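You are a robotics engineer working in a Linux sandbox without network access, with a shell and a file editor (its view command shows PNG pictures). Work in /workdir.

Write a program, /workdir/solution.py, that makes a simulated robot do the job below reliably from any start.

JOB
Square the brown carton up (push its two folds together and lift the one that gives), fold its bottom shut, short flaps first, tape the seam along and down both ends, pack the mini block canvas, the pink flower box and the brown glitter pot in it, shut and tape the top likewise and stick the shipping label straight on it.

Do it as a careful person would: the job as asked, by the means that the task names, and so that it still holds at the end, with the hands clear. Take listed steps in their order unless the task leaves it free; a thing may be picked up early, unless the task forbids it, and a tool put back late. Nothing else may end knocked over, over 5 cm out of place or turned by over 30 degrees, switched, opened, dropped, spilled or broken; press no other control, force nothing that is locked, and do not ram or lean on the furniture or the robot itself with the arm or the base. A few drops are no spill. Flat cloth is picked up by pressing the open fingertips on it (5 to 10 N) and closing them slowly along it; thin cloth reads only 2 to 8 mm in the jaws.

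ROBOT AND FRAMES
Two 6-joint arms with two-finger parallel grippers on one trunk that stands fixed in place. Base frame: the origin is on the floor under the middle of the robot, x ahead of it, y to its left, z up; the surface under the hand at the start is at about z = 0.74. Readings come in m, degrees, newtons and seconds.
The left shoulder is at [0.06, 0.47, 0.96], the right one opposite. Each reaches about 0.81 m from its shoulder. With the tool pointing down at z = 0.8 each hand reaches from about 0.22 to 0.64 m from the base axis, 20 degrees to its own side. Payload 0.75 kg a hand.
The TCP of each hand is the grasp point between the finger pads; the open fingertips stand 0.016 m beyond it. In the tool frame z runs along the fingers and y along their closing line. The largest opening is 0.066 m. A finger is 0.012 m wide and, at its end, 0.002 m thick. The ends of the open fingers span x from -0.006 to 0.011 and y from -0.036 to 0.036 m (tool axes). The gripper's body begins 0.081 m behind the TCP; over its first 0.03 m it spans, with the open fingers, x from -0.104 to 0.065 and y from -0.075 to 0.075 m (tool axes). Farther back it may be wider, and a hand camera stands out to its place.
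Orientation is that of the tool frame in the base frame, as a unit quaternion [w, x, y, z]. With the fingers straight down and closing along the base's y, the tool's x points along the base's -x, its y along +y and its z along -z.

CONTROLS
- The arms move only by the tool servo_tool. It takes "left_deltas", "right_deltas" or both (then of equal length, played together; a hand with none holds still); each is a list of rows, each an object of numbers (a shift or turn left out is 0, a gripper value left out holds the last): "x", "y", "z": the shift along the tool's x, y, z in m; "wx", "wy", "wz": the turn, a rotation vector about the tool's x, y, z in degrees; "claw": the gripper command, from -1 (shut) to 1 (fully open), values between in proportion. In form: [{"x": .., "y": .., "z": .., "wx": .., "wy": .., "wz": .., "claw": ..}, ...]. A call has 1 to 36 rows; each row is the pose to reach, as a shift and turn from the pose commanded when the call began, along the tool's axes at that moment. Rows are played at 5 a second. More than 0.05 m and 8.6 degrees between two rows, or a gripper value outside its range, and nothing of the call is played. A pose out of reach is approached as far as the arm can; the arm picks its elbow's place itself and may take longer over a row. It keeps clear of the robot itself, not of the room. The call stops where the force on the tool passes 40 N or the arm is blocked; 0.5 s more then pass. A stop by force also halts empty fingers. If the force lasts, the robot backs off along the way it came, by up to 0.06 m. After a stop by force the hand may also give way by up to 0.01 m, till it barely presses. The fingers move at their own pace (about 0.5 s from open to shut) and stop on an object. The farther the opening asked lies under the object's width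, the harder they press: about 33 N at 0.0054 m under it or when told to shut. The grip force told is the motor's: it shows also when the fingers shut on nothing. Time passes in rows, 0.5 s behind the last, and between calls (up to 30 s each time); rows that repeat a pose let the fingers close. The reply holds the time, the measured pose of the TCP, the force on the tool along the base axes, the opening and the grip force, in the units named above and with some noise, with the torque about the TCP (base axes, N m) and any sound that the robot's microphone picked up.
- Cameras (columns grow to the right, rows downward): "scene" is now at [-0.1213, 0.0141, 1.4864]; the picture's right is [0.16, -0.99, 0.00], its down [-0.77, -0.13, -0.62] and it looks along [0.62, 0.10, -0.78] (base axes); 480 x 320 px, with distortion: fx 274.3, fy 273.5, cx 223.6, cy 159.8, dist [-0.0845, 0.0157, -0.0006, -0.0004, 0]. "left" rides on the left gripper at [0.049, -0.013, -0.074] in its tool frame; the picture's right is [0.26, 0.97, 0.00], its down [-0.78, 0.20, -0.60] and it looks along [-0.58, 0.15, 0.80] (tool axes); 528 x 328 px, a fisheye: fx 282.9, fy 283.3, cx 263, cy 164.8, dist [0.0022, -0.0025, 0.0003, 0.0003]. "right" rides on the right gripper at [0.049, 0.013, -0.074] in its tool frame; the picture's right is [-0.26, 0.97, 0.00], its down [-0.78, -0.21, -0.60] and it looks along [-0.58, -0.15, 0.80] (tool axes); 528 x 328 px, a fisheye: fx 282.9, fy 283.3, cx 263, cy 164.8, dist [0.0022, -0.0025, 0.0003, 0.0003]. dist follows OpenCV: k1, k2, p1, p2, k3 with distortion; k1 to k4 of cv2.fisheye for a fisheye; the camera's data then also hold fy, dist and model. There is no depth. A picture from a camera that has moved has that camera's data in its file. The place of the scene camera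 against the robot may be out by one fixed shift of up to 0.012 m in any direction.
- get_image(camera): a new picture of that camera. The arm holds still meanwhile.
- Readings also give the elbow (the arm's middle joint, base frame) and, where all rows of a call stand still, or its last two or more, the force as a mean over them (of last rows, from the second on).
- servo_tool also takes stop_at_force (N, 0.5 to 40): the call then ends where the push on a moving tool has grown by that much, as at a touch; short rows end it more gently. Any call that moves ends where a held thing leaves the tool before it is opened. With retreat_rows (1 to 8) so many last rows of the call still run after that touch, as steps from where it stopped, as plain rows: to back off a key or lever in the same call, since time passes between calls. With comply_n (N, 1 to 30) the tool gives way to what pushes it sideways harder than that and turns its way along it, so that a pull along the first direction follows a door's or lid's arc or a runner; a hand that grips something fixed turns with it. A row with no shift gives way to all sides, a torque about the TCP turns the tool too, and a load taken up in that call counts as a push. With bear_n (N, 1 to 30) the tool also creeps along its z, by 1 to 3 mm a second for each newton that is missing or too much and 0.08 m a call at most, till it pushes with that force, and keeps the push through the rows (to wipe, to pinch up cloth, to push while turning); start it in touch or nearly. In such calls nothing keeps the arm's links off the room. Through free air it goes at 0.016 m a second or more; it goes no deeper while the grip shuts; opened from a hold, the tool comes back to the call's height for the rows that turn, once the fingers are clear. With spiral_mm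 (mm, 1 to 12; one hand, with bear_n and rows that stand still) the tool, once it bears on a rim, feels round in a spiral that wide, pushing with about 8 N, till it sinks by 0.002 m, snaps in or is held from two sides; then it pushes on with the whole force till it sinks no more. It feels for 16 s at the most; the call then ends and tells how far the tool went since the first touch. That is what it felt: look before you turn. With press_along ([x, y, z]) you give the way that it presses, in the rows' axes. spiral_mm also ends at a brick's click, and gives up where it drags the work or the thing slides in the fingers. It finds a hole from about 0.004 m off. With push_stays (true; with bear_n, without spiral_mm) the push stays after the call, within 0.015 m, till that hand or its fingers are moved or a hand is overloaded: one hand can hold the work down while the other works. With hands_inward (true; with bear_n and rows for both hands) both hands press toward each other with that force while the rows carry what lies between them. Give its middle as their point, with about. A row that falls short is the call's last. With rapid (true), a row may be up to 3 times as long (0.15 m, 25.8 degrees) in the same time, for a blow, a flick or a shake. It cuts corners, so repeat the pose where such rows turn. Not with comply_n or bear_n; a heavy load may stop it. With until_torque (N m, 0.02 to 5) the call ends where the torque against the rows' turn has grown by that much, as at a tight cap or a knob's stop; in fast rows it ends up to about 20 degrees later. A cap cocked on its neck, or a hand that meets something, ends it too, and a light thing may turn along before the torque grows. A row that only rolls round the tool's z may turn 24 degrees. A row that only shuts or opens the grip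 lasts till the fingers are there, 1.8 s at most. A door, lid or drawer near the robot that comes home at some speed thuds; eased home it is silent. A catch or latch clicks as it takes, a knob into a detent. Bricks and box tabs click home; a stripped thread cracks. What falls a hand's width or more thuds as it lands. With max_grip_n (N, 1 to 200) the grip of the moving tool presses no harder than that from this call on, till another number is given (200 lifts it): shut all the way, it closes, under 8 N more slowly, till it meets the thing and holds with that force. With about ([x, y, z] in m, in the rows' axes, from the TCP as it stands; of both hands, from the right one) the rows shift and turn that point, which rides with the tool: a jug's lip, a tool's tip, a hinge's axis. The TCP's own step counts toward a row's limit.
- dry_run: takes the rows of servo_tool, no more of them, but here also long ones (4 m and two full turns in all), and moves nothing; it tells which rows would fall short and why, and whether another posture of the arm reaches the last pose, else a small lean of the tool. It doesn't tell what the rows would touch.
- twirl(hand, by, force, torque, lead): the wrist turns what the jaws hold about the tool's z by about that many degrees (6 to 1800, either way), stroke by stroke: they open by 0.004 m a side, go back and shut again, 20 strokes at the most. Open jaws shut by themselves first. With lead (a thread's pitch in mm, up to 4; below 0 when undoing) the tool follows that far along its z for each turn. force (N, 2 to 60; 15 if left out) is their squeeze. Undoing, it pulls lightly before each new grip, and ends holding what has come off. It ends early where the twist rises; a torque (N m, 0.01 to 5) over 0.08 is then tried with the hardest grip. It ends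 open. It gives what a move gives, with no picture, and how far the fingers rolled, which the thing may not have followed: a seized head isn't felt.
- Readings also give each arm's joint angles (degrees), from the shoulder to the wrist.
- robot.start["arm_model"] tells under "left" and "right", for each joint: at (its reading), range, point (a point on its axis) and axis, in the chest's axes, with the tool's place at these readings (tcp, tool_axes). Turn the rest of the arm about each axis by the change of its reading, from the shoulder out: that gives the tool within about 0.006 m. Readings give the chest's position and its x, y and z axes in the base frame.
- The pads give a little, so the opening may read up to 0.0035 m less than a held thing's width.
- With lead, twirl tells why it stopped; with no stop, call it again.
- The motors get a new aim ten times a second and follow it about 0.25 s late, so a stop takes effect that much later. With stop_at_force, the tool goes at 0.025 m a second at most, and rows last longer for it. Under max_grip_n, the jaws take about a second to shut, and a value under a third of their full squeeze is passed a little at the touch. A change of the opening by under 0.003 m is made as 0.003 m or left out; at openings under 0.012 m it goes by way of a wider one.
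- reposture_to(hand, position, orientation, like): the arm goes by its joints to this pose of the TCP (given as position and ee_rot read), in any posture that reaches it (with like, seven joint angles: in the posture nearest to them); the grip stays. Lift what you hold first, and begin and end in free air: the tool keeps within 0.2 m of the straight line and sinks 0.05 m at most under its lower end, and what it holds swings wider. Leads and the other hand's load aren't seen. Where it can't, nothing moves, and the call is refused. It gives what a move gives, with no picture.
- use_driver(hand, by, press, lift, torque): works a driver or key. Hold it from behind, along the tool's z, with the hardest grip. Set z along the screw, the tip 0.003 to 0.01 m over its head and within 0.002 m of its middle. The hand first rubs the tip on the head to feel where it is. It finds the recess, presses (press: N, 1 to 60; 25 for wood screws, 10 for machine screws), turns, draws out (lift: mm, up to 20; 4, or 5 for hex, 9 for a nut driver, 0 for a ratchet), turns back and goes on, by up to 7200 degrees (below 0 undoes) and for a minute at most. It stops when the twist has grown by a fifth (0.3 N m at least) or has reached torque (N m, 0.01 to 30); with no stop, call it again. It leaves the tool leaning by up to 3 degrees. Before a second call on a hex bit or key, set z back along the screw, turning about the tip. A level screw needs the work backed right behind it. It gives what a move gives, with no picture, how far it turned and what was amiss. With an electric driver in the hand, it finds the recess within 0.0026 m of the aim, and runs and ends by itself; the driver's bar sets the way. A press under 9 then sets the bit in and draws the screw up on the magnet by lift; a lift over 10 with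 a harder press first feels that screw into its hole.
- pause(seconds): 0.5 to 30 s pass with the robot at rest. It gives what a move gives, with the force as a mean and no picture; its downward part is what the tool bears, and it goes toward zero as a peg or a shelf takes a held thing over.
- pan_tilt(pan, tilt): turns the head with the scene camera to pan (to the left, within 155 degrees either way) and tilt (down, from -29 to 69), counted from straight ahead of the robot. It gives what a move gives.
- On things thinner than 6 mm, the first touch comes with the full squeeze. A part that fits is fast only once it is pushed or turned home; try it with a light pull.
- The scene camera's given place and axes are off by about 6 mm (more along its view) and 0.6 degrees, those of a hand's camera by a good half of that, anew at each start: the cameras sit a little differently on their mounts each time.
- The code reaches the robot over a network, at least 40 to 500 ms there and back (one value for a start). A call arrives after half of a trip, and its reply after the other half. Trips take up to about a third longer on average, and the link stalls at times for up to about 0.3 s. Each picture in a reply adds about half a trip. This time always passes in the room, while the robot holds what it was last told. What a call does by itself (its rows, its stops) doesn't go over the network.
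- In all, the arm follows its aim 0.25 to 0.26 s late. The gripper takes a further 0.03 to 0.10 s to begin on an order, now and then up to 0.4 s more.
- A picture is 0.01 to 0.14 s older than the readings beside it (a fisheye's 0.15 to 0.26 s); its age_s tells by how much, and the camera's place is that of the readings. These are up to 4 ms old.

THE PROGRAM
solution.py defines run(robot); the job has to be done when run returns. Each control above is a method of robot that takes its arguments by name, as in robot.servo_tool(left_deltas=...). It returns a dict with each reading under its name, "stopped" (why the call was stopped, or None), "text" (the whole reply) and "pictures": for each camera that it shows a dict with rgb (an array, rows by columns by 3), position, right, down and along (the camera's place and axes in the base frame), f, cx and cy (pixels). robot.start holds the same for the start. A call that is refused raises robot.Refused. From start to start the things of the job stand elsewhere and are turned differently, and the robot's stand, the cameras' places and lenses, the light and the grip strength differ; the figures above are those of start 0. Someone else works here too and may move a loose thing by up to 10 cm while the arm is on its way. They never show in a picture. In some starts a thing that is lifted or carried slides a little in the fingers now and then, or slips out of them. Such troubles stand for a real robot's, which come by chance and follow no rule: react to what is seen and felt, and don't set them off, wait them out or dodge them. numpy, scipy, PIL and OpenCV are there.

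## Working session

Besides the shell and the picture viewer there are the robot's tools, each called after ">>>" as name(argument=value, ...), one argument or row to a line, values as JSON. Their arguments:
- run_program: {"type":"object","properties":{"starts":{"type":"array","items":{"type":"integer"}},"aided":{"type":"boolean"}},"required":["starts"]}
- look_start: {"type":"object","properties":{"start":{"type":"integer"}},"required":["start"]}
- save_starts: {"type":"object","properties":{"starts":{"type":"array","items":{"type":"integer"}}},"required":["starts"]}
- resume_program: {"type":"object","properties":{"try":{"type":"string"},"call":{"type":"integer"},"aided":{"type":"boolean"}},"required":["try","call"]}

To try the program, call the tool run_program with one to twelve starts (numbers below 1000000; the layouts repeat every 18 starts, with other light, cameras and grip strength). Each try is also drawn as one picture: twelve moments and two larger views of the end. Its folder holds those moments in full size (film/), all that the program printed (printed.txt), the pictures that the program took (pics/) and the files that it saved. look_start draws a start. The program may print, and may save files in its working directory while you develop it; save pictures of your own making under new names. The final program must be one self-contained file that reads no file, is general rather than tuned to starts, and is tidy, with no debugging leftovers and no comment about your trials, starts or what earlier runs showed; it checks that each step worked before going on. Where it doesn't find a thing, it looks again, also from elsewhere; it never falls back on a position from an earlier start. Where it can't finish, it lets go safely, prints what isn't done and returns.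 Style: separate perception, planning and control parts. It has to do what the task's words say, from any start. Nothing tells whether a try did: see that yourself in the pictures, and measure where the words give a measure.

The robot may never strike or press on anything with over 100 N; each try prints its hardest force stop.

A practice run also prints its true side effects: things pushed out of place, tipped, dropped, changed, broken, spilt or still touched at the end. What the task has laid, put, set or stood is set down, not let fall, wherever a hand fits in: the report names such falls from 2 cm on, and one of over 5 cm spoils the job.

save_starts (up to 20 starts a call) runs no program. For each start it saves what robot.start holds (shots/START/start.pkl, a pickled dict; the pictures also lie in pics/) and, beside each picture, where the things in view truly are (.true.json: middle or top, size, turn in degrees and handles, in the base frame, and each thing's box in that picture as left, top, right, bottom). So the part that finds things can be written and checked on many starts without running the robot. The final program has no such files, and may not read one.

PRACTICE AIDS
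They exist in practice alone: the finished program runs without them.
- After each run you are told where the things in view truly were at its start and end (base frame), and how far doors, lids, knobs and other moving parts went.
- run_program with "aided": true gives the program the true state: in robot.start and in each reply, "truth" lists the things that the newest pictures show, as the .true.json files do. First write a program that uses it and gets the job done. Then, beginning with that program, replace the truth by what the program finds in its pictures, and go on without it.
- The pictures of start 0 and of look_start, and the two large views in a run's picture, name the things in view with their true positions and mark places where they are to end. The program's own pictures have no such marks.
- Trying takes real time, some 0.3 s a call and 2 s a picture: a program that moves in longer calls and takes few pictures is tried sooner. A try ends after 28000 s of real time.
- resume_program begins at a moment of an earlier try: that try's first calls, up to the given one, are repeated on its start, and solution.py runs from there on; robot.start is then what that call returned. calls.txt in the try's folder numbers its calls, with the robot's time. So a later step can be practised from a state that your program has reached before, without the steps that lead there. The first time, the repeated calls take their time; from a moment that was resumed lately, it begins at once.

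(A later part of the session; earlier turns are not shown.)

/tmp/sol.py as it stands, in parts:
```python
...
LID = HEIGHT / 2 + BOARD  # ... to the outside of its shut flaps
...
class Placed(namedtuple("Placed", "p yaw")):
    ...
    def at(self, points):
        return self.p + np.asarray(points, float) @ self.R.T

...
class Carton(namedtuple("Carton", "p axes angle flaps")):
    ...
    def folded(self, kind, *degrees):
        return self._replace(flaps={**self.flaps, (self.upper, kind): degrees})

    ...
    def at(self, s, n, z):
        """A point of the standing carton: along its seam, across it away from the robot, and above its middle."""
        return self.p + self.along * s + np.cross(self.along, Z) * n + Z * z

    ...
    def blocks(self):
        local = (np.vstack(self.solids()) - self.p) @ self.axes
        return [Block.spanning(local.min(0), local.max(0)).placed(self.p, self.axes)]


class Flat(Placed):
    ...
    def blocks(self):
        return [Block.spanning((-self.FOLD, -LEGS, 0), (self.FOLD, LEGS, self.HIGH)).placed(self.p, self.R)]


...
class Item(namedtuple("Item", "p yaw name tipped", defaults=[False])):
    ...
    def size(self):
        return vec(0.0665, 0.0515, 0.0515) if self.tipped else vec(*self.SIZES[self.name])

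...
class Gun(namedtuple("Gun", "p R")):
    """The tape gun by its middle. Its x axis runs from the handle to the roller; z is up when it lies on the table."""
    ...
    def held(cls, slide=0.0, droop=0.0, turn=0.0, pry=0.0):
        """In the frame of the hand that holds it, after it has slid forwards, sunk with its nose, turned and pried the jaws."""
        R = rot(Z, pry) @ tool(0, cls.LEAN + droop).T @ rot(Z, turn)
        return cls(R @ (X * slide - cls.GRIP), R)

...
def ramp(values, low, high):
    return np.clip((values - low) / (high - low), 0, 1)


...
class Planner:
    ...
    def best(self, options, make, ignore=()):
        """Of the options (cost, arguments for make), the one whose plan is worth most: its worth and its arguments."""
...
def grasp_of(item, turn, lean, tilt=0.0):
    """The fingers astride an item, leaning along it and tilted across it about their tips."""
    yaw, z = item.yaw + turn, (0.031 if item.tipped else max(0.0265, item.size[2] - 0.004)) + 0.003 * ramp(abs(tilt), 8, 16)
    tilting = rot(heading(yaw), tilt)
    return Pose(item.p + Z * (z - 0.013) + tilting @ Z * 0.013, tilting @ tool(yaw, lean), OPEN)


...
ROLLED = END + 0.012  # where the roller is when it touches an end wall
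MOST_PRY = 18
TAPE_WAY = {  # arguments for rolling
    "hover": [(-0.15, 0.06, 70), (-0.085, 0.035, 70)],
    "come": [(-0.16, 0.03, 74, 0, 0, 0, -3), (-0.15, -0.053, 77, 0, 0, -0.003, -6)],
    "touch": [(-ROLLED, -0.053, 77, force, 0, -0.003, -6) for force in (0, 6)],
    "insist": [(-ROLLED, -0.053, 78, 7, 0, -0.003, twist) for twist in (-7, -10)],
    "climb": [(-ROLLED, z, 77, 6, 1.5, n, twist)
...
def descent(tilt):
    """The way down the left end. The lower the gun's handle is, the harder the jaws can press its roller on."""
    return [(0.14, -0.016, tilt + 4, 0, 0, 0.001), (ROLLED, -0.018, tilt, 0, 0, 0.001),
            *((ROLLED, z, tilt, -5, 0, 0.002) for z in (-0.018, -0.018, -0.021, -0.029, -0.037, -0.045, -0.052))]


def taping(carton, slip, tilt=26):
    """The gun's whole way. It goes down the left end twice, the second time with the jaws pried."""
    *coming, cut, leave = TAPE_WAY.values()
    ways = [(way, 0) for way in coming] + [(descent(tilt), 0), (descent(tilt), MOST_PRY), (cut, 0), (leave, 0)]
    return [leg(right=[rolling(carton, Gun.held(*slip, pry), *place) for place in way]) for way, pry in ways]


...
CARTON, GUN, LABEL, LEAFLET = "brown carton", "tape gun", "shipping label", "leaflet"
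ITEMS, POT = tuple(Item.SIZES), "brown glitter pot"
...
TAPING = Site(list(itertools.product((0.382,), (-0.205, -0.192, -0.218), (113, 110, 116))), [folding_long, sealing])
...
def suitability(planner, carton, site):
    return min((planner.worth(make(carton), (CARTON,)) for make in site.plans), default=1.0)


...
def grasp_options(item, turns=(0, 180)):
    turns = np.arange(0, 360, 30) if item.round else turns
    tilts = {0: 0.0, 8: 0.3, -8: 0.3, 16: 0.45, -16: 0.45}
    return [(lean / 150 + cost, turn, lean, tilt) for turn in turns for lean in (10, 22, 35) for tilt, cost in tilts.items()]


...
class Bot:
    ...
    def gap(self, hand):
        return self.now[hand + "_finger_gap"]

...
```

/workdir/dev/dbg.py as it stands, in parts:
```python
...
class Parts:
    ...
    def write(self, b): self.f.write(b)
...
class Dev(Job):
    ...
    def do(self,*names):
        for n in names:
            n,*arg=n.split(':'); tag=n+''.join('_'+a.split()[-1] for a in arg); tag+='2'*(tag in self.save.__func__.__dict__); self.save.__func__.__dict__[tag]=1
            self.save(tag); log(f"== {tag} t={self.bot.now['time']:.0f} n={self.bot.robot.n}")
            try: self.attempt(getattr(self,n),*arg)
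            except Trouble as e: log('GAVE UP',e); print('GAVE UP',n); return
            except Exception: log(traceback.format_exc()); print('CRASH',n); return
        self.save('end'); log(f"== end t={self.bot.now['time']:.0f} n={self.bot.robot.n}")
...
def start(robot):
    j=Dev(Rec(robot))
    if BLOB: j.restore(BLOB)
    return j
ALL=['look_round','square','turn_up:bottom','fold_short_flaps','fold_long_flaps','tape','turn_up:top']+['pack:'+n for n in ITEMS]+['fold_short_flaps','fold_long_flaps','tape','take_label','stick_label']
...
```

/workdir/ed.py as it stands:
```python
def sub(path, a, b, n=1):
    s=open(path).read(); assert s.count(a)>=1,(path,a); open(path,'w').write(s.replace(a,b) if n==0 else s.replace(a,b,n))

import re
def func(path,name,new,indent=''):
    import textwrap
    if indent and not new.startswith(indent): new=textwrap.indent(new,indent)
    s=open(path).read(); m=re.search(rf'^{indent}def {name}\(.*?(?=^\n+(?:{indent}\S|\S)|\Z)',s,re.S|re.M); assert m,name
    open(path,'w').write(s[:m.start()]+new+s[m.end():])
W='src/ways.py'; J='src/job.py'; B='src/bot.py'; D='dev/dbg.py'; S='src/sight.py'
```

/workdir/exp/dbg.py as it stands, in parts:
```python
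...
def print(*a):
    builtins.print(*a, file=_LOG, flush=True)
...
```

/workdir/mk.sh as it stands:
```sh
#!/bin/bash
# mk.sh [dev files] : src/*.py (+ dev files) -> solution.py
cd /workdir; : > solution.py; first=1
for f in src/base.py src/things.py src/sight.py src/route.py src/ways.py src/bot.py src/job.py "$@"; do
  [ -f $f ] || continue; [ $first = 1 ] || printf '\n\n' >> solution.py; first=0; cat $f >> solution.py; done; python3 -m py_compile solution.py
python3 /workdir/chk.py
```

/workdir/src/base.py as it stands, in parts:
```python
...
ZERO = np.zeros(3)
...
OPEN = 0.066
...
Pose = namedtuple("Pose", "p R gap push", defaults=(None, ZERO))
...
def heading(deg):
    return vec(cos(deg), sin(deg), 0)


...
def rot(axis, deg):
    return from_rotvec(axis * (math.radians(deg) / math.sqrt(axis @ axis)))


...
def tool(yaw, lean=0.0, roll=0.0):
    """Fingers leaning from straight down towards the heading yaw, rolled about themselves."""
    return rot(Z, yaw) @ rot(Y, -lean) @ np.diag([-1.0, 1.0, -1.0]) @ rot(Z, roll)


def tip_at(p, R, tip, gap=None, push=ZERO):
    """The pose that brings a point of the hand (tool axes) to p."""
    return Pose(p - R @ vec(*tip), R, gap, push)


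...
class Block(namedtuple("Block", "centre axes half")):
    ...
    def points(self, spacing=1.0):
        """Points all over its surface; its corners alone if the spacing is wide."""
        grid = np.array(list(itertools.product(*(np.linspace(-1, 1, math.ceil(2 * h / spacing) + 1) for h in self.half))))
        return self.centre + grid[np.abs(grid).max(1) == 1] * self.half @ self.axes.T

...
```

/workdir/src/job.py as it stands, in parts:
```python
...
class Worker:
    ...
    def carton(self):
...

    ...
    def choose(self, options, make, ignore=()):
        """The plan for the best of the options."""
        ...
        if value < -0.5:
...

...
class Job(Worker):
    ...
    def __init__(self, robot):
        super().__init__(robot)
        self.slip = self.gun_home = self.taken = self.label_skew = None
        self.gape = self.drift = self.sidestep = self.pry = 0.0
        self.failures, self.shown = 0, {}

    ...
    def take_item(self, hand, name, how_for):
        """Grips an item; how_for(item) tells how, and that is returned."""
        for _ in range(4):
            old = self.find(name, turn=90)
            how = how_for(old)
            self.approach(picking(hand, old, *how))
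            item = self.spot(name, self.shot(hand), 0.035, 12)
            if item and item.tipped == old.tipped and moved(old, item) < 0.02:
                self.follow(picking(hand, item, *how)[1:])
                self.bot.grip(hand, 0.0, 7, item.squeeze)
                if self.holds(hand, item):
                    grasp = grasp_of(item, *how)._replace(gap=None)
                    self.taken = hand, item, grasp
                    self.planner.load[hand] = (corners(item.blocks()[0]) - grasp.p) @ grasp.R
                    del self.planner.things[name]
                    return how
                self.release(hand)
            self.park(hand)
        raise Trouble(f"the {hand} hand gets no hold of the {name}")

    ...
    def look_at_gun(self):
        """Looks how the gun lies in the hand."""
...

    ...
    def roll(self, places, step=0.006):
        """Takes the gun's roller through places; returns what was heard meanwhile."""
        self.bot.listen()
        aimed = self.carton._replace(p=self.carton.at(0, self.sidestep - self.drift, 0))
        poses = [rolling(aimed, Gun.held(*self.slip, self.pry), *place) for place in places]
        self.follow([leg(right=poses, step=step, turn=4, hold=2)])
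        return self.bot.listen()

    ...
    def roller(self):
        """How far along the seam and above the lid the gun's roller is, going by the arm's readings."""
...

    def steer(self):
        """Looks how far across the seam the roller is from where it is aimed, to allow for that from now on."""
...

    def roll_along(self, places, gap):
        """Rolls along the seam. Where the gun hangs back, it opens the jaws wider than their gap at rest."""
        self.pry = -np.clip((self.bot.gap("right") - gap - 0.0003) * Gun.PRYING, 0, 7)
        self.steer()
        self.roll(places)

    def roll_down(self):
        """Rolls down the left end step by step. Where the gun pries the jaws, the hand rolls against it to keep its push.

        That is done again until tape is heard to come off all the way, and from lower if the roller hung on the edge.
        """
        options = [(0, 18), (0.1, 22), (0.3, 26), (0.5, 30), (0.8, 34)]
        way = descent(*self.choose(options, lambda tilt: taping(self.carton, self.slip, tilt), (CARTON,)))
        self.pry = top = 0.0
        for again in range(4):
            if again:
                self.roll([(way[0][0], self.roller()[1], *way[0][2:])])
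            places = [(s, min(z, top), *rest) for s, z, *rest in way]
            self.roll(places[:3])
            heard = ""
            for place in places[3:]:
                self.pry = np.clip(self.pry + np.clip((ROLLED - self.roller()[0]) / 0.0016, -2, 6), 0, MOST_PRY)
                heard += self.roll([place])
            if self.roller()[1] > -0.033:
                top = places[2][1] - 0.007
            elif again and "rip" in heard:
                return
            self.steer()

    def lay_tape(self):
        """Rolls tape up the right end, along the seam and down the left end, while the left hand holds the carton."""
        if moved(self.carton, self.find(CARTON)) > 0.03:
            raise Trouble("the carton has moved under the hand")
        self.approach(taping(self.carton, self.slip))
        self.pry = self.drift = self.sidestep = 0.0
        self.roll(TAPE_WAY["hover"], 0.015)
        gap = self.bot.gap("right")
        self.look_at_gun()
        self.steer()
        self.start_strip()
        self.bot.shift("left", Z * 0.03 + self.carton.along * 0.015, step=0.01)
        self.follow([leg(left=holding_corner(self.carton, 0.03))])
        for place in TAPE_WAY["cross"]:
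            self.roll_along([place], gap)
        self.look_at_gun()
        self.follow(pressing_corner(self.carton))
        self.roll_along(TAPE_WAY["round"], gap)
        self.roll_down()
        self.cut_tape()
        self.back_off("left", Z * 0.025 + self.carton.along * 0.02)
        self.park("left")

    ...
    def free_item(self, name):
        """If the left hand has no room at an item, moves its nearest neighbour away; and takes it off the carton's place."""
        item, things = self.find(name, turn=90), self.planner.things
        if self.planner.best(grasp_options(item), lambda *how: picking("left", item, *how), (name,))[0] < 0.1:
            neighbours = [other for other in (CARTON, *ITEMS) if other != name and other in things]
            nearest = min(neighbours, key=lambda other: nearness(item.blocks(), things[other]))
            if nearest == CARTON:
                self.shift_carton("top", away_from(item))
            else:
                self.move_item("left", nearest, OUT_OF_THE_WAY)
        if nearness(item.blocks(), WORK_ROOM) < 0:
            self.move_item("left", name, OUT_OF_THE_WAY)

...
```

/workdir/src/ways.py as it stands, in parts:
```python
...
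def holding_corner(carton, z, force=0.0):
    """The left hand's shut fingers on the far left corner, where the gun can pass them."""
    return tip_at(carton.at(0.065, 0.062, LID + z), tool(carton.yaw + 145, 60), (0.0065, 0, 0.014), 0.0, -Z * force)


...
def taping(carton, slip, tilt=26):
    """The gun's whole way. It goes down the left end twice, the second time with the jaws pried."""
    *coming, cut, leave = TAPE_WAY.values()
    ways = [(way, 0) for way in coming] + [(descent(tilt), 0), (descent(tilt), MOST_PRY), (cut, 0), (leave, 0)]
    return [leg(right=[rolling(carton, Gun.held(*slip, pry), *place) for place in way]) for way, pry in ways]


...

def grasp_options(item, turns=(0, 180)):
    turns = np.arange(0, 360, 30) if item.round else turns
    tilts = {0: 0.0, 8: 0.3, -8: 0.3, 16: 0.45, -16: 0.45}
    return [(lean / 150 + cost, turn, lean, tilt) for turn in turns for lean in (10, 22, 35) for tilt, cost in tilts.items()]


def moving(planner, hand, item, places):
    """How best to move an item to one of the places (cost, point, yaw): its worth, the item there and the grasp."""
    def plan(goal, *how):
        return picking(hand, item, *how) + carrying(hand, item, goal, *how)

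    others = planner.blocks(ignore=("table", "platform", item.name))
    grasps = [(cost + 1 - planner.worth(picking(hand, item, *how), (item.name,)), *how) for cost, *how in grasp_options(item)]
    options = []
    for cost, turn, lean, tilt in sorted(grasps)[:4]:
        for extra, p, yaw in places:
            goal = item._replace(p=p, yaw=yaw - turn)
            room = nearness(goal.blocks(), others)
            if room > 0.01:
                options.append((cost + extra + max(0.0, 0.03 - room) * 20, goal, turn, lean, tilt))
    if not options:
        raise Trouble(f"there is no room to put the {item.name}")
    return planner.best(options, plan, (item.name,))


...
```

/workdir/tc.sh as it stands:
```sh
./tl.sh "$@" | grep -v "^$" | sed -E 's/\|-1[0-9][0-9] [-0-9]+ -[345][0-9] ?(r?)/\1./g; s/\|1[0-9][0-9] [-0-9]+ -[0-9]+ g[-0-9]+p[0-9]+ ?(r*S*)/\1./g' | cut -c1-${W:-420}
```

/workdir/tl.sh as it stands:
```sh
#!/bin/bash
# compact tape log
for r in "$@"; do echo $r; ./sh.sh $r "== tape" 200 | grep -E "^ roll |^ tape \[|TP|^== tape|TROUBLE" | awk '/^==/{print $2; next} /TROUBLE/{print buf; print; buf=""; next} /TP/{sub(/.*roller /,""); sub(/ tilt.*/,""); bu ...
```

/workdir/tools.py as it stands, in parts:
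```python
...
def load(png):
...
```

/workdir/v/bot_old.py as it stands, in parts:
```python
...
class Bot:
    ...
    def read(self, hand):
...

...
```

```bash
cd /workdir && cp -r src old/src137 && python3 - <<'E'
from ed import *
sub(W,'tip_at(carton.at(0.065, 0.062, LID + z), tool(carton.yaw + 145, 60),','tip_at(carton.at(0.08, 0.064, LID + z), tool(carton.yaw + 140, 64),')
func(W,'descent','''def descent(tilt, pried, top=0.0):
    """The way down the left end, from no higher than top.

    The lower the gun's handle is, the harder the jaws can press its roller on. In pried jaws the roller hangs lower.
    """
    way = [(0.14, -0.016, tilt + 4, 0, 0, 0.001), (ROLLED, -0.018, tilt, 0, 0, 0.001),
           *((ROLLED, z, tilt, -5, 0, 0.002) for z in (-0.018, -0.018, -0.021, -0.029, -0.037, -0.045, -0.052))]
    return [(s, min(z - 0.005 * (1 - ramp(pried, 3, 13)), top), *rest) for s, z, *rest in way]
''')
sub(W,'''    ways = [(way, 0) for way in coming] + [(descent(tilt), 0), (descent(tilt), MOST_PRY), (cut, 0), (leave, 0)]''',
'''    ways = [(way, 0) for way in coming] + [(descent(tilt, pry), pry) for pry in (0, MOST_PRY)] + [(cut, 0), (leave, 0)]''')
func(W,'grasp_of','''def grasp_of(item, turn, lean, tilt=0.0, ahead=0.0):
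    """The fingers astride an item, so far ahead of its middle, leaning along it and tilted across it about their tips."""
    yaw, z = item.yaw + turn, (0.031 if item.tipped else max(0.0265, item.size[2] - 0.004)) + 0.003 * ramp(abs(tilt), 8, 16)
    tilting = rot(heading(yaw), tilt)
    return Pose(item.p + heading(yaw) * ahead + Z * (z - 0.013) + tilting @ Z * 0.013, tilting @ tool(yaw, lean), OPEN)
''')
func(W,'grasp_options','''def grasp_options(item, turns=(0, 180)):
    turns = np.arange(0, 360, 30) if item.round else turns
    holds = [(0.0, 0, 0), (0.3, 8, 0), (0.3, -8, 0), (0.45, 16, 0), (0.45, -16, 0)]
    if item.name != POT:
        holds += [(0.35, 0, -0.018), (0.35, 0, 0.018)]
    return [(lean / 150 + cost, turn, lean, *hold) for turn in turns for lean in (10, 22, 35) for cost, *hold in holds]
''')
sub(W,'for cost, turn, lean, tilt in sorted(grasps)[:4]:','for cost, turn, *how in sorted(grasps)[:4]:')
sub(W,'* 20, goal, turn, lean, tilt))','* 20, goal, turn, *how))')
sub(J,'self.gape = self.drift = self.sidestep = self.pry = 0.0','self.gape = self.drift = self.sidestep = self.pry = self.slack = self.easy_gap = 0.0')
sub(J,'self.carton.at(0, self.sidestep - self.drift, 0))','self.carton.at(-self.slack, self.sidestep - self.drift, 0))')
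func(J,'roll_along','''    def pried(self):
        """By how many degrees the gun has turned in the hand, going by how far it has forced the jaws open."""
        return max(0.0, self.bot.gap("right") - self.easy_gap) * Gun.PRYING

    def roll_along(self, places):
        """Rolls along the seam, allowing for how far the gun hangs back."""
        self.pry = -np.clip(self.pried() - 1.35, 0, 7)
        self.steer()
        self.roll(places)

    def follow_up(self):
        """Keeps the push on the left end where the gun gives: the hand rolls as far as its jaws are pried, else it shifts."""
        lever = 0.0016
        give = self.pry * lever + self.slack + np.clip(ROLLED - self.slack - self.roller()[0], -2 * lever, 6 * lever)
        self.pry = np.clip(give / lever, 0, min(self.pried() + 2, MOST_PRY))
        self.slack = np.clip(give - self.pry * lever, 0, 0.01)
''','    ')
func(J,'roll_down','''    def roll_down(self):
        """Rolls down the left end step by step.

        That is done again until tape is heard to come off all the way, and from lower if the roller hung on the edge.
        """
        options = [(0, 18), (0.1, 22), (0.3, 26), (0.5, 30), (0.8, 34)]
        tilt, = self.choose(options, lambda tilt: taping(self.carton, self.slip, tilt), (CARTON,))
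        self.pry = top = 0.0
        for again in range(4):
            way = descent(tilt, self.pried(), top)
            if again:
                self.roll([(way[0][0], self.roller()[1], *way[0][2:])])
            self.roll(way[:3])
            heard = ""
            for k in range(3, len(way)):
                self.follow_up()
                heard += self.roll([descent(tilt, self.pried(), top)[k]])
            if self.roller()[1] > -0.036:
                top, self.slack = way[2][1] - 0.007, 0.0
            elif again and "rip" in heard:
                return
            self.steer()
''','    ')
s=open(J).read()
s=s.replace('self.pry = self.drift = self.sidestep = 0.0','self.pry = self.slack = self.drift = self.sidestep = 0.0').replace('        gap = self.bot.gap("right")\n        self.look_at_gun()','        self.easy_gap = self.bot.gap("right")\n        self.look_at_gun()').replace('self.roll_along([place], gap)','self.roll_along([place])').replace('self.roll_along(TAPE_WAY["round"], gap)','self.roll_along(TAPE_WAY["round"])')
open(J,'w').write(s)
E
diff <(cat old/src137/job.py) src/job.py | grep -c '^[<>]'; grep -n "easy_gap\|slack" src/job.py | cut -c1-110; grep -n "def ramp" -A3 src/base.py; grep -n "p{" dev/dbg.py | cut -c1-420; grep -n "descent\|roll_along\|grasp_options\|grasp_of" dev/dbg.py | cut -c1-200
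cat > t_off.py <<'E'
from t_hh import *
import glob,time
options = [(0, 18), (0.1, 22), (0.3, 26), (0.5, 30), (0.8, 34)]
o=[]
for f in sorted(glob.glob('runs/13[28]*/state_*tape*.pkl')):
    run=f.split('/')[1]; tag=f.split('state_')[1][:-4]
    W,pl=load(run,tag); c=W[CARTON].folded('long',90,90); su=suitability(pl,c,TAPING)
    pl.load['right']=np.vstack([b.points(0.03) for b in Gun.held().blocks()]); pl.things.pop(GUN)
    v,(t,)=pl.best(options,lambda t:taping(c,ZERO,t),(CARTON,))
    o.append(f'{run[9:]}{tag[4:]and"t"} {su:.2f} {t}/{v:.1f}')
print(' | '.join(o))
E
python3 t_off.py
```

```text
49
156:        self.gape = self.drift = self.sidestep = self.pry = self.slack = self.easy_gap = 0.0
528:        aimed = self.carton._replace(p=self.carton.at(-self.slack, self.sidestep - self.drift, 0))
577:        return max(0.0, self.bot.gap("right") - self.easy_gap) * Gun.PRYING
588:        give = self.pry * lever + self.slack + np.clip(ROLLED - self.slack - self.roller()[0], -2 * lever,
590:        self.slack = np.clip(give - self.pry * lever, 0, 0.01)
610:                top, self.slack = way[2][1] - 0.007, 0.0
620:        self.pry = self.slack = self.drift = self.sidestep = 0.0
622:        self.easy_gap = self.bot.gap("right")
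644:        self.pry = self.slack = self.drift = self.sidestep = 0.0
107:        log('   roll',np.round(e,3),'->',np.round(vec(r@c.along,r@np.cross(c.along,Z),r[2])*1000),np.round(self.bot.now['right_ft_force']),f"g{self.bot.gap('right')*1e4-218:.0f}p{self.pry:.0f}"*int(e[0]>.12),h.replace('heard: ',' '))
161:    log('   TP',tag,'box',np.round(c*1000),f'yaw{bearing(a):.1f} up{np.round(M[:2,2]*57)} roller',np.round(vec(r@a,r@np.cross(a,Z),r[2]-LID)*1000),f'tilt{math.degrees(math.asin(-R[2,0])):.0f} |d|{np.linalg.norm(d)*1000:.0f}',' '.join(w for w in s.split() if 'tf' in w),j.bot.listen())
172:            log(f'  {tag}{k}.{i}',None if c is None else f'{np.round(c*1000)} y{bearing(M[:,0]):.0f} up{np.round(M[:2,2]*57)}',s,*[f"|{h[0]} e{np.round((j.bot.where(h).p-j.bot.aim(h).p)*1000)}" for h in l.ways])
64 0.97 22/0.8 | 64t 0.80 26/0.8 | 65 1.00 18/1.0 | 65t 0.56 26/1.0 | 66 0.05 30/1.0 | 66t 0.52 26/1.0 | 67 0.63 26/1.0 | 67t 0.54 26/1.0 | 68 -4.72 30/1.0 | 68t 0.76 26/0.8 | 69 0.86 22/0.9 | 69t 0.57 26/1.0 | 70 0.66 22/0.7 | 70t -6.21 34/0.7 | 71 0.49 30/0.9 | 71t 0.76 26/0.8 | 72 0.61 22/0.4 | 72t 0.69 26/1.0 | 73 1.00 18/1.0 | 73t 0.65 26/1.0 | 74 1.00 18/0.9 | 74t 0.58 26/1.0 | 78 0.52 26/1.0 | 78t 0.66 30/1.0 | 212 0.87 18/0.9 | 218 1.00 18/0.9 | 218t 0.58 26/1.0 | 219 0.77 22/0.9 | 219t 0.50 26/1.0 | 221 -1.30 30/1.0 | 221t 0.78 26/0.8
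```

```bash
cd /workdir && python3 - <<'E'
from ed import *
sub(J,'min(self.pried() + 2, MOST_PRY)','min(self.pried() + 3, MOST_PRY)')
sub(W,'ramp(pried, 3, 13)','ramp(pried, 2, 10)')
sub(D,'''p{self.pry:.0f}"*int''','''p{self.pry:.0f}{'k%.0f'%(self.slack*1e3) if self.slack else ''}"*int''')
E
cat > dev/x2.py <<'E'
TRIES=4
_go=grasp_options
def grasp_options(item,turns=(0,180)):
    want=-0.018 if 'canvas' in item.name else 0.018
    return [(c+0.5*(h[-1]!=want and item.name!=POT),*h) for c,*h in _go(item,turns)]
def run(robot):
    j=start(robot); j.do(*ALL)
E
./mk.sh dev/dbg.py dev/x2.py
```

```text
(no output)
```

>>> run_program(
  starts=[218,221,68,219,65],
  aided=true,
)

```text
start 218: the program ran to its end; ended at 1435 s after 629 calls; force stops 0; side effects: none; picture: runs/139_start218/film.png
truly, at the start (base frame, m): brown carton middle [0.442, -0.074, 0.742], turned -91.0 degrees; mini block canvas middle [0.443, 0.182, 0.757], turned -56.0 degrees; brown carton inside top [0.392, -0.073, 0.823], turned -91.0 degrees; pink flower box middle [0.431, 0.28, 0.757], turned 92.0 degrees; brown glitter pot middle [0.541, 0.116, 0.76], turned 159.0 degrees; shipping label middle [0.549, 0.256, 0.815], turned -94.0 degrees; brown carton front bottom flap middle [0.346, -0.072, 0.742], turned to 0.0 degrees (shut 90.0, open 0.0); brown carton left bottom flap middle [0.35, -0.042, 0.748], turned to 0.0 degrees (shut 90.0, open 0.0); brown carton back bottom flap middle [0.342, -0.232, 0.751], turned to 0.0 degrees (shut 90.0, open 0.0); brown carton left wall middle [0.442, -0.044, 0.748], turned to 2.0 degrees (shut 90.0, open 0.0); brown carton back wall middle [0.439, -0.234, 0.751], turned to 178.0 degrees (shut 90.0, open 0.0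); label feeder middle [0.575, 0.254, 0.777], turned -94.0 degrees; brown carton left top flap middle [0.535, -0.046, 0.748], turned to 0.0 degrees (shut 90.0, open 0.0); brown carton front top flap middle [0.538, -0.076, 0.742], turned to 0.0 degrees (shut 90.0, open 0.0); brown carton back top flap middle [0.535, -0.236, 0.751], turned to 0.0 degrees (shut 90.0, open 0.0); carton leaflet middle [0.715, -0.061, 0.873], turned -95.0 degrees
truly, at the end (base frame, m): brown carton middle [0.473, -0.181, 0.797], turned -65.0 degrees; shipping label middle [0.372, -0.239, 0.855], turned -154.0 degrees; brown carton right top flap middle [0.429, -0.284, 0.844], turned to 96.6 degrees (shut 90.0, open 0.0); brown carton back top flap middle [0.365, -0.239, 0.853], turned to 90.3 degrees (shut 90.0, open 0.0); brown carton right wall middle [0.448, -0.32, 0.797], turned to 87.6 degrees (shut 90.0, open 0.0); brown carton back wall middle [0.328, -0.256, 0.797], turned to 92.4 degrees (shut 90.0, open 0.0); red tape gun middle [0.538, -0.428, 0.769], turned 0.0 degrees; label feeder middle [0.575, 0.254, 0.777], turned -94.0 degrees; brown carton front top flap middle [0.436, -0.198, 0.853], turned to 90.4 degrees (shut 90.0, open 0.0); brown carton left top flap middle [0.372, -0.153, 0.844], turned to 98.0 degrees (shut 90.0, open 0.0); brown carton left wall middle [0.353, -0.117, 0.797], turned to 87.6 degrees (shut 90.0, open 0.0); brown carton left bottom flap middle [0.372, -0.153, 0.745], turned to 89.7 degrees (shut 90.0, open 0.0)
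truly, parts that move: brown carton front bottom flap turns from 90 (shut) to 0 (open) degrees: 0 at the start, 0 to 90.5 on the way, 90.1 at the end; brown carton left bottom flap turns from 90 (shut) to 0 (open) degrees: 0 at the start, 0 to 168.7 on the way, 89.7 at the end; brown carton back bottom flap turns from 90 (shut) to 0 (open) degrees: 0 at the start, 0 to 90.5 on the way, 90.1 at the end; brown carton left wall turns from 90 (shut) to 0 (open) degrees: 2 at the start, 2 to 135 on the way, 87.6 at the end; brown carton back wall turns from 90 (shut) to 0 (open) degrees: 178 at the start, 45 to 178 on the way, 92.4 at the end; brown carton left top flap turns from 90 (shut) to 0 (open) degrees: 0 at the start, 0 to 168.1 on the way, 98 at the end; brown carton front top flap turns from 90 (shut) to 0 (open) degrees: 0 at the start, -1 to 90.5 on the way, 90.4 at the end; brown carton back top flap turns from 90 (shut) to 0 (open) degrees: 0 at the start, -1.8 to 90.5 on the way, 90.3 at the end

start 221: the program ran to its end; ended at 1218 s after 642 calls; force stops 0; side effects: none; picture: runs/139_start221/film.png
truly, at the start (base frame, m): mini block canvas middle [0.339, 0.051, 0.757], turned -9.0 degrees; brown carton inside top [0.344, -0.128, 0.823], turned -96.0 degrees; pink flower box middle [0.368, 0.184, 0.757], turned 142.0 degrees; brown glitter pot middle [0.496, 0.029, 0.76], turned 166.0 degrees; shipping label middle [0.578, 0.177, 0.815], turned -83.0 degrees; brown carton left bottom flap middle [0.305, -0.094, 0.748], turned to 0.0 degrees (shut 90.0, open 0.0); brown carton front bottom flap middle [0.298, -0.123, 0.742], turned to 0.0 degrees (shut 90.0, open 0.0); brown carton left wall middle [0.397, -0.103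, 0.748], turned to 2.0 degrees (shut 90.0, open 0.0); brown carton back bottom flap middle [0.281, -0.282, 0.751], turned to 0.0 degrees (shut 90.0, open 0.0); brown carton back wall middle [0.377, -0.292, 0.751], turned to 178.0 degrees (shut 90.0, open 0.0); brown carton left top flap middle [0.489, -0.112, 0.748], turned to 0.0 degrees (shut 90.0, open 0.0); brown carton front top flap middle [0.489, -0.143, 0.742], turned to 0.0 degrees (shut 90.0, open 0.0); brown carton back top flap middle [0.473, -0.302, 0.751], turned to 0.0 degrees (shut 90.0, open 0.0); carton leaflet middle [0.691, -0.123, 0.873], turned -90.0 degrees
truly, at the end (base frame, m): brown carton middle [0.46, -0.159, 0.797], turned -69.0 degrees; shipping label middle [0.35, -0.198, 0.855], turned -158.0 degrees; red tape gun middle [0.456, -0.486, 0.769], turned 10.0 degrees; brown carton right top flap middle [0.409, -0.259, 0.845], turned to 96.2 degrees (shut 90.0, open 0.0); brown carton right wall middle [0.425, -0.296, 0.797], turned to 87.6 degrees (shut 90.0, open 0.0); brown carton back top flap middle [0.347, -0.209, 0.853], turned to 90.4 degrees (shut 90.0, open 0.0); brown carton back wall middle [0.309, -0.224, 0.797], turned to 92.4 degrees (shut 90.0, open 0.0); brown carton front top flap middle [0.422, -0.174, 0.853], turned to 90.4 degrees (shut 90.0, open 0.0); label feeder middle [0.604, 0.18, 0.777], turned -83.0 degrees; brown carton left top flap middle [0.361, -0.124, 0.845], turned to 96.0 degrees (shut 90.0, open 0.0); brown carton left wall middle [0.345, -0.087, 0.797], turned to 87.6 degrees (shut 90.0, open 0.0)
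truly, parts that move: brown carton left bottom flap turns from 90 (shut) to 0 (open) degrees: 0 at the start, 0 to 165.4 on the way, 89.7 at the end; brown carton front bottom flap turns from 90 (shut) to 0 (open) degrees: 0 at the start, -0.4 to 90.5 on the way, 90 at the end; brown carton left wall turns from 90 (shut) to 0 (open) degrees: 2 at the start, 2 to 135 on the way, 87.6 at the end; brown carton back bottom flap turns from 90 (shut) to 0 (open) degrees: 0 at the start, -1.3 to 90.5 on the way, 90 at the end; brown carton back wall turns from 90 (shut) to 0 (open) degrees: 178 at the start, 45 to 178 on the way, 92.4 at the end; brown carton left top flap turns from 90 (shut) to 0 (open) degrees: 0 at the start, 0 to 163.8 on the way, 96 at the end; brown carton front top flap turns from 90 (shut) to 0 (open) degrees: 0 at the start, -0.7 to 90.4 on the way, 90.4 at the end; brown carton back top flap turns from 90 (shut) to 0 (open) degrees: 0 at the start, -1.8 to 90.5 on the way, 90.4 at the end

start 68: the program ran to its end; ended at 1683 s after 860 calls; force stops 1, the hardest at 40 N; side effects: none; picture: runs/139_start68/film.png
truly, at the start (base frame, m): mini block canvas middle [0.342, 0.115, 0.757], turned -80.0 degrees; brown carton inside top [0.395, -0.087, 0.823], turned -109.0 degrees; pink flower box middle [0.476, 0.231, 0.757], turned 53.0 degrees; brown glitter pot middle [0.446, 0.129, 0.76], turned 141.0 degrees; shipping label middle [0.598, 0.183, 0.815], turned -107.0 degrees; brown carton left bottom flap middle [0.364, -0.044, 0.748], turned to 0.0 degrees (shut 90.0, open 0.0); brown carton front bottom flap middle [0.35, -0.072, 0.742], turned to 0.0 degrees (shut 90.0, open 0.0); brown carton left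 wall middle [0.451, -0.074, 0.748], turned to 2.0 degrees (shut 90.0, open 0.0); brown carton back bottom flap middle [0.298, -0.223, 0.751], turned to 0.0 degrees (shut 90.0, open 0.0); brown carton back wall middle [0.39, -0.254, 0.751], turned to 178.0 degrees (shut 90.0, open 0.0); brown carton left top flap middle [0.539, -0.105, 0.748], turned to 0.0 degrees (shut 90.0, open 0.0); brown carton front top flap middle [0.533, -0.134, 0.742], turned to 0.0 degrees (shut 90.0, open 0.0); brown carton back top flap middle [0.481, -0.285, 0.751], turned to 0.0 degrees (shut 90.0, open 0.0); label feeder middle [0.623, 0.175, 0.777], turned -107.0 degrees
truly, at the end (base frame, m): brown carton middle [0.469, -0.167, 0.797], turned -66.0 degrees; shipping label middle [0.363, -0.212, 0.855], turned -157.0 degrees; red tape gun middle [0.468, -0.485, 0.769], turned 15.0 degrees; brown carton right top flap middle [0.423, -0.269, 0.846], turned to 94.2 degrees (shut 90.0, open 0.0); brown carton right wall middle [0.44, -0.306, 0.797], turned to 87.6 degrees (shut 90.0, open 0.0); brown carton back top flap middle [0.359, -0.223, 0.853], turned to 90.3 degrees (shut 90.0, open 0.0); brown carton back wall middle [0.322, -0.239, 0.797], turned to 92.4 degrees (shut 90.0, open 0.0); brown carton front top flap middle [0.432, -0.184, 0.853], turned to 90.4 degrees (shut 90.0, open 0.0); brown carton left top flap middle [0.368, -0.137, 0.844], turned to 96.7 degrees (shut 90.0, open 0.0); label feeder middle [0.623, 0.175, 0.777], turned -107.0 degrees
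truly, parts that move: brown carton left bottom flap turns from 90 (shut) to 0 (open) degrees: 0 at the start, 0 to 165.5 on the way, 89.7 at the end; brown carton front bottom flap turns from 90 (shut) to 0 (open) degrees: 0 at the start, 0 to 90.5 on the way, 90 at the end; brown carton left wall turns from 90 (shut) to 0 (open) degrees: 2 at the start, 2 to 135 on the way, 87.6 at the end; brown carton back bottom flap turns from 90 (shut) to 0 (open) degrees: 0 at the start, 0 to 90.5 on the way, 90 at the end; brown carton back wall turns from 90 (shut) to 0 (open) degrees: 178 at the start, 45 to 178 on the way, 92.4 at the end; brown carton left top flap turns from 90 (shut) to 0 (open) degrees: 0 at the start, 0 to 165.4 on the way, 96.7 at the end; brown carton front top flap turns from 90 (shut) to 0 (open) degrees: 0 at the start, -0.5 to 90.5 on the way, 90.4 at the end; brown carton back top flap turns from 90 (shut) to 0 (open) degrees: 0 at the start, -1.8 to 90.4 on the way, 90.3 at the end
trouble: the tape is not all on

start 219: the program ran to its end; ended at 1310 s after 683 calls; force stops 0; side effects: none; picture: runs/139_start219/film.png
truly, at the start (base frame, m): brown carton middle [0.385, -0.14, 0.742], turned -90.0 degrees; mini block canvas middle [0.3, 0.05, 0.757], turned -87.0 degrees; brown carton inside top [0.335, -0.14, 0.823], turned -90.0 degrees; pink flower box middle [0.321, 0.221, 0.757], turned 178.0 degrees; brown glitter pot middle [0.404, 0.107, 0.76], turned -8.0 degrees; shipping label middle [0.495, 0.125, 0.815], turned -90.0 degrees; label feeder middle [0.521, 0.125, 0.777], turned -90.0 degrees; brown carton left bottom flap middle [0.293, -0.11, 0.748], turned to 0.0 degrees (shut 90.0, open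 0.0); brown carton front bottom flap middle [0.289, -0.14, 0.742], turned to 0.0 degrees (shut 90.0, open 0.0); brown carton left wall middle [0.385, -0.11, 0.748], turned to 2.0 degrees (shut 90.0, open 0.0); brown carton back bottom flap middle [0.289, -0.3, 0.751], turned to 0.0 degrees (shut 90.0, open 0.0); brown carton back wall middle [0.385, -0.3, 0.751], turned to 178.0 degrees (shut 90.0, open 0.0); brown carton left top flap middle [0.477, -0.11, 0.748], turned to 0.0 degrees (shut 90.0, open 0.0); brown carton front top flap middle [0.481, -0.14, 0.742], turned to 0.0 degrees (shut 90.0, open 0.0); brown carton back top flap middle [0.481, -0.3, 0.751], turned to 0.0 degrees (shut 90.0, open 0.0); carton leaflet middle [0.709, -0.22, 0.873], turned -90.0 degrees
truly, at the end (base frame, m): brown carton middle [0.457, -0.17, 0.797], turned -68.0 degrees; shipping label middle [0.356, -0.211, 0.855], turned -158.0 degrees; red tape gun middle [0.417, -0.561, 0.769], turned 8.0 degrees; brown carton right top flap middle [0.408, -0.27, 0.846], turned to 94.0 degrees (shut 90.0, open 0.0); brown carton right wall middle [0.425, -0.307, 0.797], turned to 87.6 degrees (shut 90.0, open 0.0); brown carton back top flap middle [0.346, -0.221, 0.853], turned to 90.3 degrees (shut 90.0, open 0.0); brown carton back wall middle [0.308, -0.237, 0.797], turned to 92.4 degrees (shut 90.0, open 0.0); label feeder middle [0.521, 0.125, 0.777], turned -90.0 degrees; brown carton front top flap middle [0.42, -0.185, 0.853], turned to 90.4 degrees (shut 90.0, open 0.0); brown carton left top flap middle [0.358, -0.136, 0.846], turned to 94.9 degrees (shut 90.0, open 0.0)
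truly, parts that move: brown carton left bottom flap turns from 90 (shut) to 0 (open) degrees: 0 at the start, 0 to 164.4 on the way, 89.7 at the end; brown carton front bottom flap turns from 90 (shut) to 0 (open) degrees: 0 at the start, -0.4 to 90.5 on the way, 90 at the end; brown carton left wall turns from 90 (shut) to 0 (open) degrees: 2 at the start, 2 to 135 on the way, 87.6 at the end; brown carton back bottom flap turns from 90 (shut) to 0 (open) degrees: 0 at the start, -0.9 to 90.4 on the way, 90 at the end; brown carton back wall turns from 90 (shut) to 0 (open) degrees: 178 at the start, 45 to 178 on the way, 92.4 at the end; brown carton left top flap turns from 90 (shut) to 0 (open) degrees: 0 at the start, 0 to 163.1 on the way, 94.9 at the end; brown carton front top flap turns from 90 (shut) to 0 (open) degrees: 0 at the start, -0.9 to 90.4 on the way, 90.4 at the end; brown carton back top flap turns from 90 (shut) to 0 (open) degrees: 0 at the start, -1.8 to 90.4 on the way, 90.3 at the end
trouble: a hand was stopped (stopped in row 4 (left hand): the held t

start 65: the program ran to its end; ended at 1554 s after 718 calls; force stops 1, the hardest at 40 N; side effects: none; picture: runs/139_start65/film.png
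truly, at the start (base frame, m): brown carton middle [0.385, -0.14, 0.742], turned -90.0 degrees; mini block canvas middle [0.359, 0.153, 0.757], turned -93.0 degrees; brown carton inside top [0.335, -0.14, 0.823], turned -90.0 degrees; pink flower box middle [0.273, 0.181, 0.757], turned 6.0 degrees; brown glitter pot middle [0.399, 0.065, 0.76], turned -119.0 degrees; shipping label middle [0.495, 0.125, 0.815], turned -90.0 degrees; brown carton left wall middle [0.385, -0.11, 0.748], turned to 2.0 degrees (shut 90.0, open 0.0); brown carton left bottom flap middle [0.293, -0.11, 0.748], turned to 0.0 degrees (shut 90.0, open 0.0); brown carton front bottom flap middle [0.289, -0.14, 0.742], turned to 0.0 degrees (shut 90.0, open 0.0); brown carton back wall middle [0.385, -0.3, 0.751], turned to 178.0 degrees (shut 90.0, open 0.0); brown carton left top flap middle [0.477, -0.11, 0.748], turned to 0.0 degrees (shut 90.0, open 0.0); brown carton front top flap middle [0.481, -0.14, 0.742], turned to 0.0 degrees (shut 90.0, open 0.0); brown carton back bottom flap middle [0.289, -0.3, 0.751], turned to 0.0 degrees (shut 90.0, open 0.0); brown carton back top flap middle [0.481, -0.3, 0.751], turned to 0.0 degrees (shut 90.0, open 0.0); label feeder middle [0.521, 0.125, 0.777], turned -90.0 degrees; carton leaflet middle [0.709, -0.22, 0.873], turned -90.0 degrees
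truly, at the end (base frame, m): brown carton middle [0.46, -0.177, 0.797], turned -68.0 degrees; shipping label middle [0.35, -0.22, 0.855], turned -159.0 degrees; red tape gun middle [0.43, -0.555, 0.769], turned 8.0 degrees; brown carton right top flap middle [0.411, -0.278, 0.844], turned to 96.6 degrees (shut 90.0, open 0.0); brown carton right wall middle [0.427, -0.315, 0.797], turned to 87.6 degrees (shut 90.0, open 0.0); brown carton back top flap middle [0.348, -0.229, 0.853], turned to 90.4 degrees (shut 90.0, open 0.0); brown carton back wall middle [0.311, -0.245, 0.797], turned to 92.4 degrees (shut 90.0, open 0.0); label feeder middle [0.521, 0.125, 0.777], turned -90.0 degrees; brown carton front top flap middle [0.422, -0.192, 0.853], turned to 90.4 degrees (shut 90.0, open 0.0); brown carton left top flap middle [0.36, -0.144, 0.846], turned to 94.0 degrees (shut 90.0, open 0.0)
truly, parts that move: brown carton left wall turns from 90 (shut) to 0 (open) degrees: 2 at the start, 2 to 135 on the way, 87.6 at the end; brown carton left bottom flap turns from 90 (shut) to 0 (open) degrees: 0 at the start, 0 to 165.4 on the way, 89.8 at the end; brown carton front bottom flap turns from 90 (shut) to 0 (open) degrees: 0 at the start, -0.2 to 90.5 on the way, 90 at the end; brown carton back wall turns from 90 (shut) to 0 (open) degrees: 178 at the start, 45 to 178 on the way, 92.4 at the end; brown carton left top flap turns from 90 (shut) to 0 (open) degrees: 0 at the start, 0 to 163.7 on the way, 94 at the end; brown carton front top flap turns from 90 (shut) to 0 (open) degrees: 0 at the start, -0.4 to 90.4 on the way, 90.4 at the end; brown carton back bottom flap turns from 90 (shut) to 0 (open) degrees: 0 at the start, -0.6 to 90.5 on the way, 90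 at the end; brown carton back top flap turns from 90 (shut) to 0 (open) degrees: 0 at the start, -1.8 to 90.5 on the way, 90.4 at the end
trouble: the tape does not stick
```

```bash
cd /workdir; W=560 ./tc.sh 139_start{218,68,65} | grep -v "^tape"; for s in 218 221 68 219 65; do echo -n "$s: "; grep -E "^== tape|TP" runs/139_start$s/log.txt | sed -E 's/.*box \[ *([0-9]+)\. +(-[0-9]+)\..*yaw([0-9]+).*/\1,\2,\3/; s/== (tape2?).*/\1/' | uniq | tr '\n' ' '; echo; done; grep -h "force on the tool" -B1 runs/139_start{68,65}/log.txt | cut -c1-110; grep -h "^== " runs/139_start{68,65}/log.txt | sed -n '2,5p;16,20p' | tr '\n' ' '; grep -h TROUBLE -B3 runs/139_start219/log.txt | cut -c1-90
```

```text
139_start218
|-84 -0 36|n5 d4[-74 5 35].r..r.|-117 -7 -27|-117 -9 -14 r[-120 -1 -12]|-57 -10 11 rr|n-4 d6[-49 -3 12]|26 -11 11 rrr|n-6 d4[32 -8 12]|92 -8 11 rr|n-2 d5[99 -7 11]|144 -8 10 g0p-0 rr.[131 -6 -32].k1.k2.k2.k4.k3 r.k3|n-6 d-3[130 -12 -57].k3.k3 r[131 -5 -26].k4.k4.k4.k3.k3 r.k3.k3.k3 S[131 -10 -56]|-120 2 61 
 [70 65 65 64 63 63 62 62 63 63 63][71 66 57 38 35 34 33 33 29 0 0 0][87 88 66 63 62 60 62 63 63 1 -1 1]
|-85 1 36|n3 d2[-76 3 39].r..r.|-115 -7 -29|-114 -8 -17 r[-122 -1 -11]|-55 -9 8 rr|n-4 d4[-52 -1 12]|28 -10 8 rrr|n-6 d2[30 -2 12]|93 -6 8 rr|n-3 d3[97 3 12]|143 -8 9 g2p-0 rr.[131 7 -19].k3.k8.k8 r.k8.k8.k8 r|n-4 d-3[131 5 -47].k8.k8 r[130 13 -16].k8.k9.k9 r.k9.k9.k9 r.k9 r.k9.k9.k9 S[133 12 -34]|-119 2 61 r, S[-80 -4 69]
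 [66 64 64 64 63 63 63 63 63 61 62][73 71 67 47 45 47 43 42 43 36 36 35][92 91 64 61 58 53 49 51 46 38 37 37]
139_start68
|-82 3 38|n6 d6[-76 11 36].r...|-105 -9 -27 r|-104 -10 -15 r[-122 4 -16]|-61 -13 12 rr|n-6 d7[-71 1 11]|21 -10 13 rrr|n-4 d7[22 -3 11]|87 -10 13 rr|n-3 d8[88 -3 11]|143 -12 10 g2p-3 rr.[129 -6 -44]......[130 -5 -67]|n-3 d2[131 -4 -67].r.[129 -2 -31]...r..k0.k0 [130 0 -63].k0.k0 S[131 -6 -62]|-120 3 61 
 [65 63 62 62 63 62 63 62 61 62 62][73 68 40 39 36 34 31 31 32 -1 1 -1][85 86 84 66 69 66 67 65 17 -1 -1 0]
|-84 -1 36|n0 d1[-76 2 37].r...|-105 -5 -29 r|-105 -7 -16 r[-120 7 -14]|-57 -7 11|-83 -1 33|n5 d6[-86 18 34][-151 2 -51].r...|-102 -17 -29 r|-102 -18 -16 r[-120 8 -15]|-56 -21 9 rr|n-16 d5[-77 -3 12]|22 -15 14 rrr|n-8 d7[15 3 12]|89 -16 13 rr|n-16 d1[82 4 12]|145 -11 9 g5p-7 rr.[129 6 -7].k2.k2.k2.k2.k2 r.k3|n-7 d-1[131 5 -38].k3.k3 r[124 9 3]|87 1 -7 g3p3k10|86 -0 -6 g3p3k10|85 0 -8 g3p3k10 r|84 -0 -12 g7p3k10|84 0 -20 g12p5k10|84 1 -27 g14p8k10|n4 d7[83 18 6].r.[104 8 8]|88 -11 -6 g3p3k10 r|88 -11 -6 g3p3k10|88 -11 -6 g3p3k10|86 -10 -12 g7p3k10|86 -10 
 [64 63 63 63 62 63 63 61 61 61 62][64 63 39 37 37 19 0 0 27 28 26 24][83 83 79 51 46 42 40 40 37 31 33 31]
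TROUBLE n=718 t=1407 the tape is not all on
|-84 -1 35|n-0 d0[-77 2 35]r....|-105 -4 -29 r|-105 -6 -16 r[-121 6 -13]|-58 -6 11|-85 -0 33|n2 d2[-89 20 34][-154 7 -52].r...|-104 -15 -29 r|-104 -16 -17 r[-120 9 -16]|-58 -17 8 rr|n-12 d5[-77 3 12]|21 -15 13 rrr|n-9 d7[16 1 12]|87 -17 12 rr|n-13 d5[81 -4 12]|143 -16 9 g3p-7 rr.[130 -2 -17]..r..k0.r.|n-14 d-4[131 -2 -46].r.[130 7 -15]..r...r..r..S.[136 0 -39]|-117 2 59 r, S[-94 -3 65]
 [64 63 62 63 62 62 62 62 61 61 62][66 59 37 36 34 31 33 31 30 27 27 26][82 84 78 52 47 42 41 38 35 32 33 33]
139_start65
|-85 2 40|n8 d6[-81 10 38].r..r.|-106 -8 -26|-106 -9 -14 r[-121 6 -15]|-54 -12 10 rr|n-9 d4[-68 -9 11]|26 -7 9 rrr|n-2 d6[14 -3 11]|96 -10 8 rr|n-4 d4[84 -6 11]|144 -5 12 g-1p-0 rr.[129 -10 -22].r...r..|n-3 d-1[130 -17 -56].r.[131 -8 -27]....r...S.[135 -19 -54]|-118 1 64 
 [64 62 62 61 61 61 62 61 61 61 61][60 59 58 30 27 26 27 28 26 1 1 0][79 84 55 56 52 51 51 49 1 -1 0 1]
|-84 -1 37|n7 d6[-77 16 35].r...|-107 -10 -29|-107 -12 -16 [-120 15 -14]|-54 -11 10|-84 -7 35|n-5 d1[-93 23 35][-163 16 -51]......|-103 -13 -29|-104 -14 -16 [-120 20 -15]|-56 -13 10|-87 -8 34|n0 d8[-99 27 35]......|-103 -6 -29|-103 -8 -16 [-119 31 -17]|-55 -8 10|-85 -1 32|n4 d5[-99 38 32]
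TROUBLE n=577 t=1247 the tape does not stick
|-85 4 37|n12 d10[-79 11 33].r...|-108 -14 -29 r|-106 -16 -18 r[-122 6 -19]|-57 -15 11 rr|n-14 d3[-70 5 12]|26 -4 11 rrr|n0 d7[21 4 11]|92 -10 9 rr|n-8 d2[83 -5 11]|144 -4 9 g2p-2 rr.[129 -1 -21]..r..r..|n-4 d-5[129 -3 -53].r.[131 5 -22]..r..r....S.[132 2 -46]|-120 2 58 
 [63 63 63 62 61 63 62 61 61 60 60][56 55 56 46 27 27 28 28 28 24 24 23][66 67 46 41 39 39 38 39 37 36 34 32]
218: tape 401,-192,111 400,-192,111 400,-193,111 tape2 389,-204,112 390,-204,113 402,-218,116 402,-219,116 
221: tape 403,-191,110 402,-191,110 402,-191,109 402,-191,110 tape2 385,-191,111 386,-191,111 386,-191,112 
68: tape 376,-209,113 375,-209,113 375,-210,113 tape2 386,-191,112 387,-191,112 387,-192,112 388,-191,113 388,-192,113 388,-193,113 387,-194,112 388,-193,113 396,-203,115 
219: tape 379,-204,115 378,-204,114 377,-204,114 378,-204,115 378,-204,114 tape2 383,-203,112 384,-203,113 
65: tape 376,-213,114 376,-214,113 tape2 385,-211,112 385,-210,112 385,-210,113 385,-211,113 386,-211,113 385,-211,113 
   see n=410 canvas* [0.34  0.202] -21 s0.85 err[ 2. -0.  0.] 0
   !! call 414 STOP stopped in row 1 (left hand): the force on the tool passed its limit at 40 N (the readings
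--
   see n=600 pe gun* [ 0.45  -0.548] 11 s0.83 err[19.  9.  0.] 0
   !! call 604 STOP stopped in row 1 (right hand): the force on the tool passed its limit at 40 N (the reading
== square t=101 n=51 == turn_up_bottom t=261 n=144 == fold_short_flaps t=305 n=162 == fold_long_flaps t=394 n=205 == end t=1682 n=860 == look_round t=0 n=0 == square t=117 n=54 == turn_up_bottom t=223 n=106 == fold_short_flaps t=270 n=125    see n=57 er pot [0.408 0.101] 0 s0.74 err[ 4. -6.  0.] 0
   see n=59 er pot* [0.411 0.104] 0 s0.81 err[ 7. -3.  0.] 0
   !! call 63 STOP stopped in row 4 (left hand): the held thing left the tool; the command
TROUBLE n=63 t=120 a hand was stopped (stopped in row 4 (left hand): the held thing left t
```

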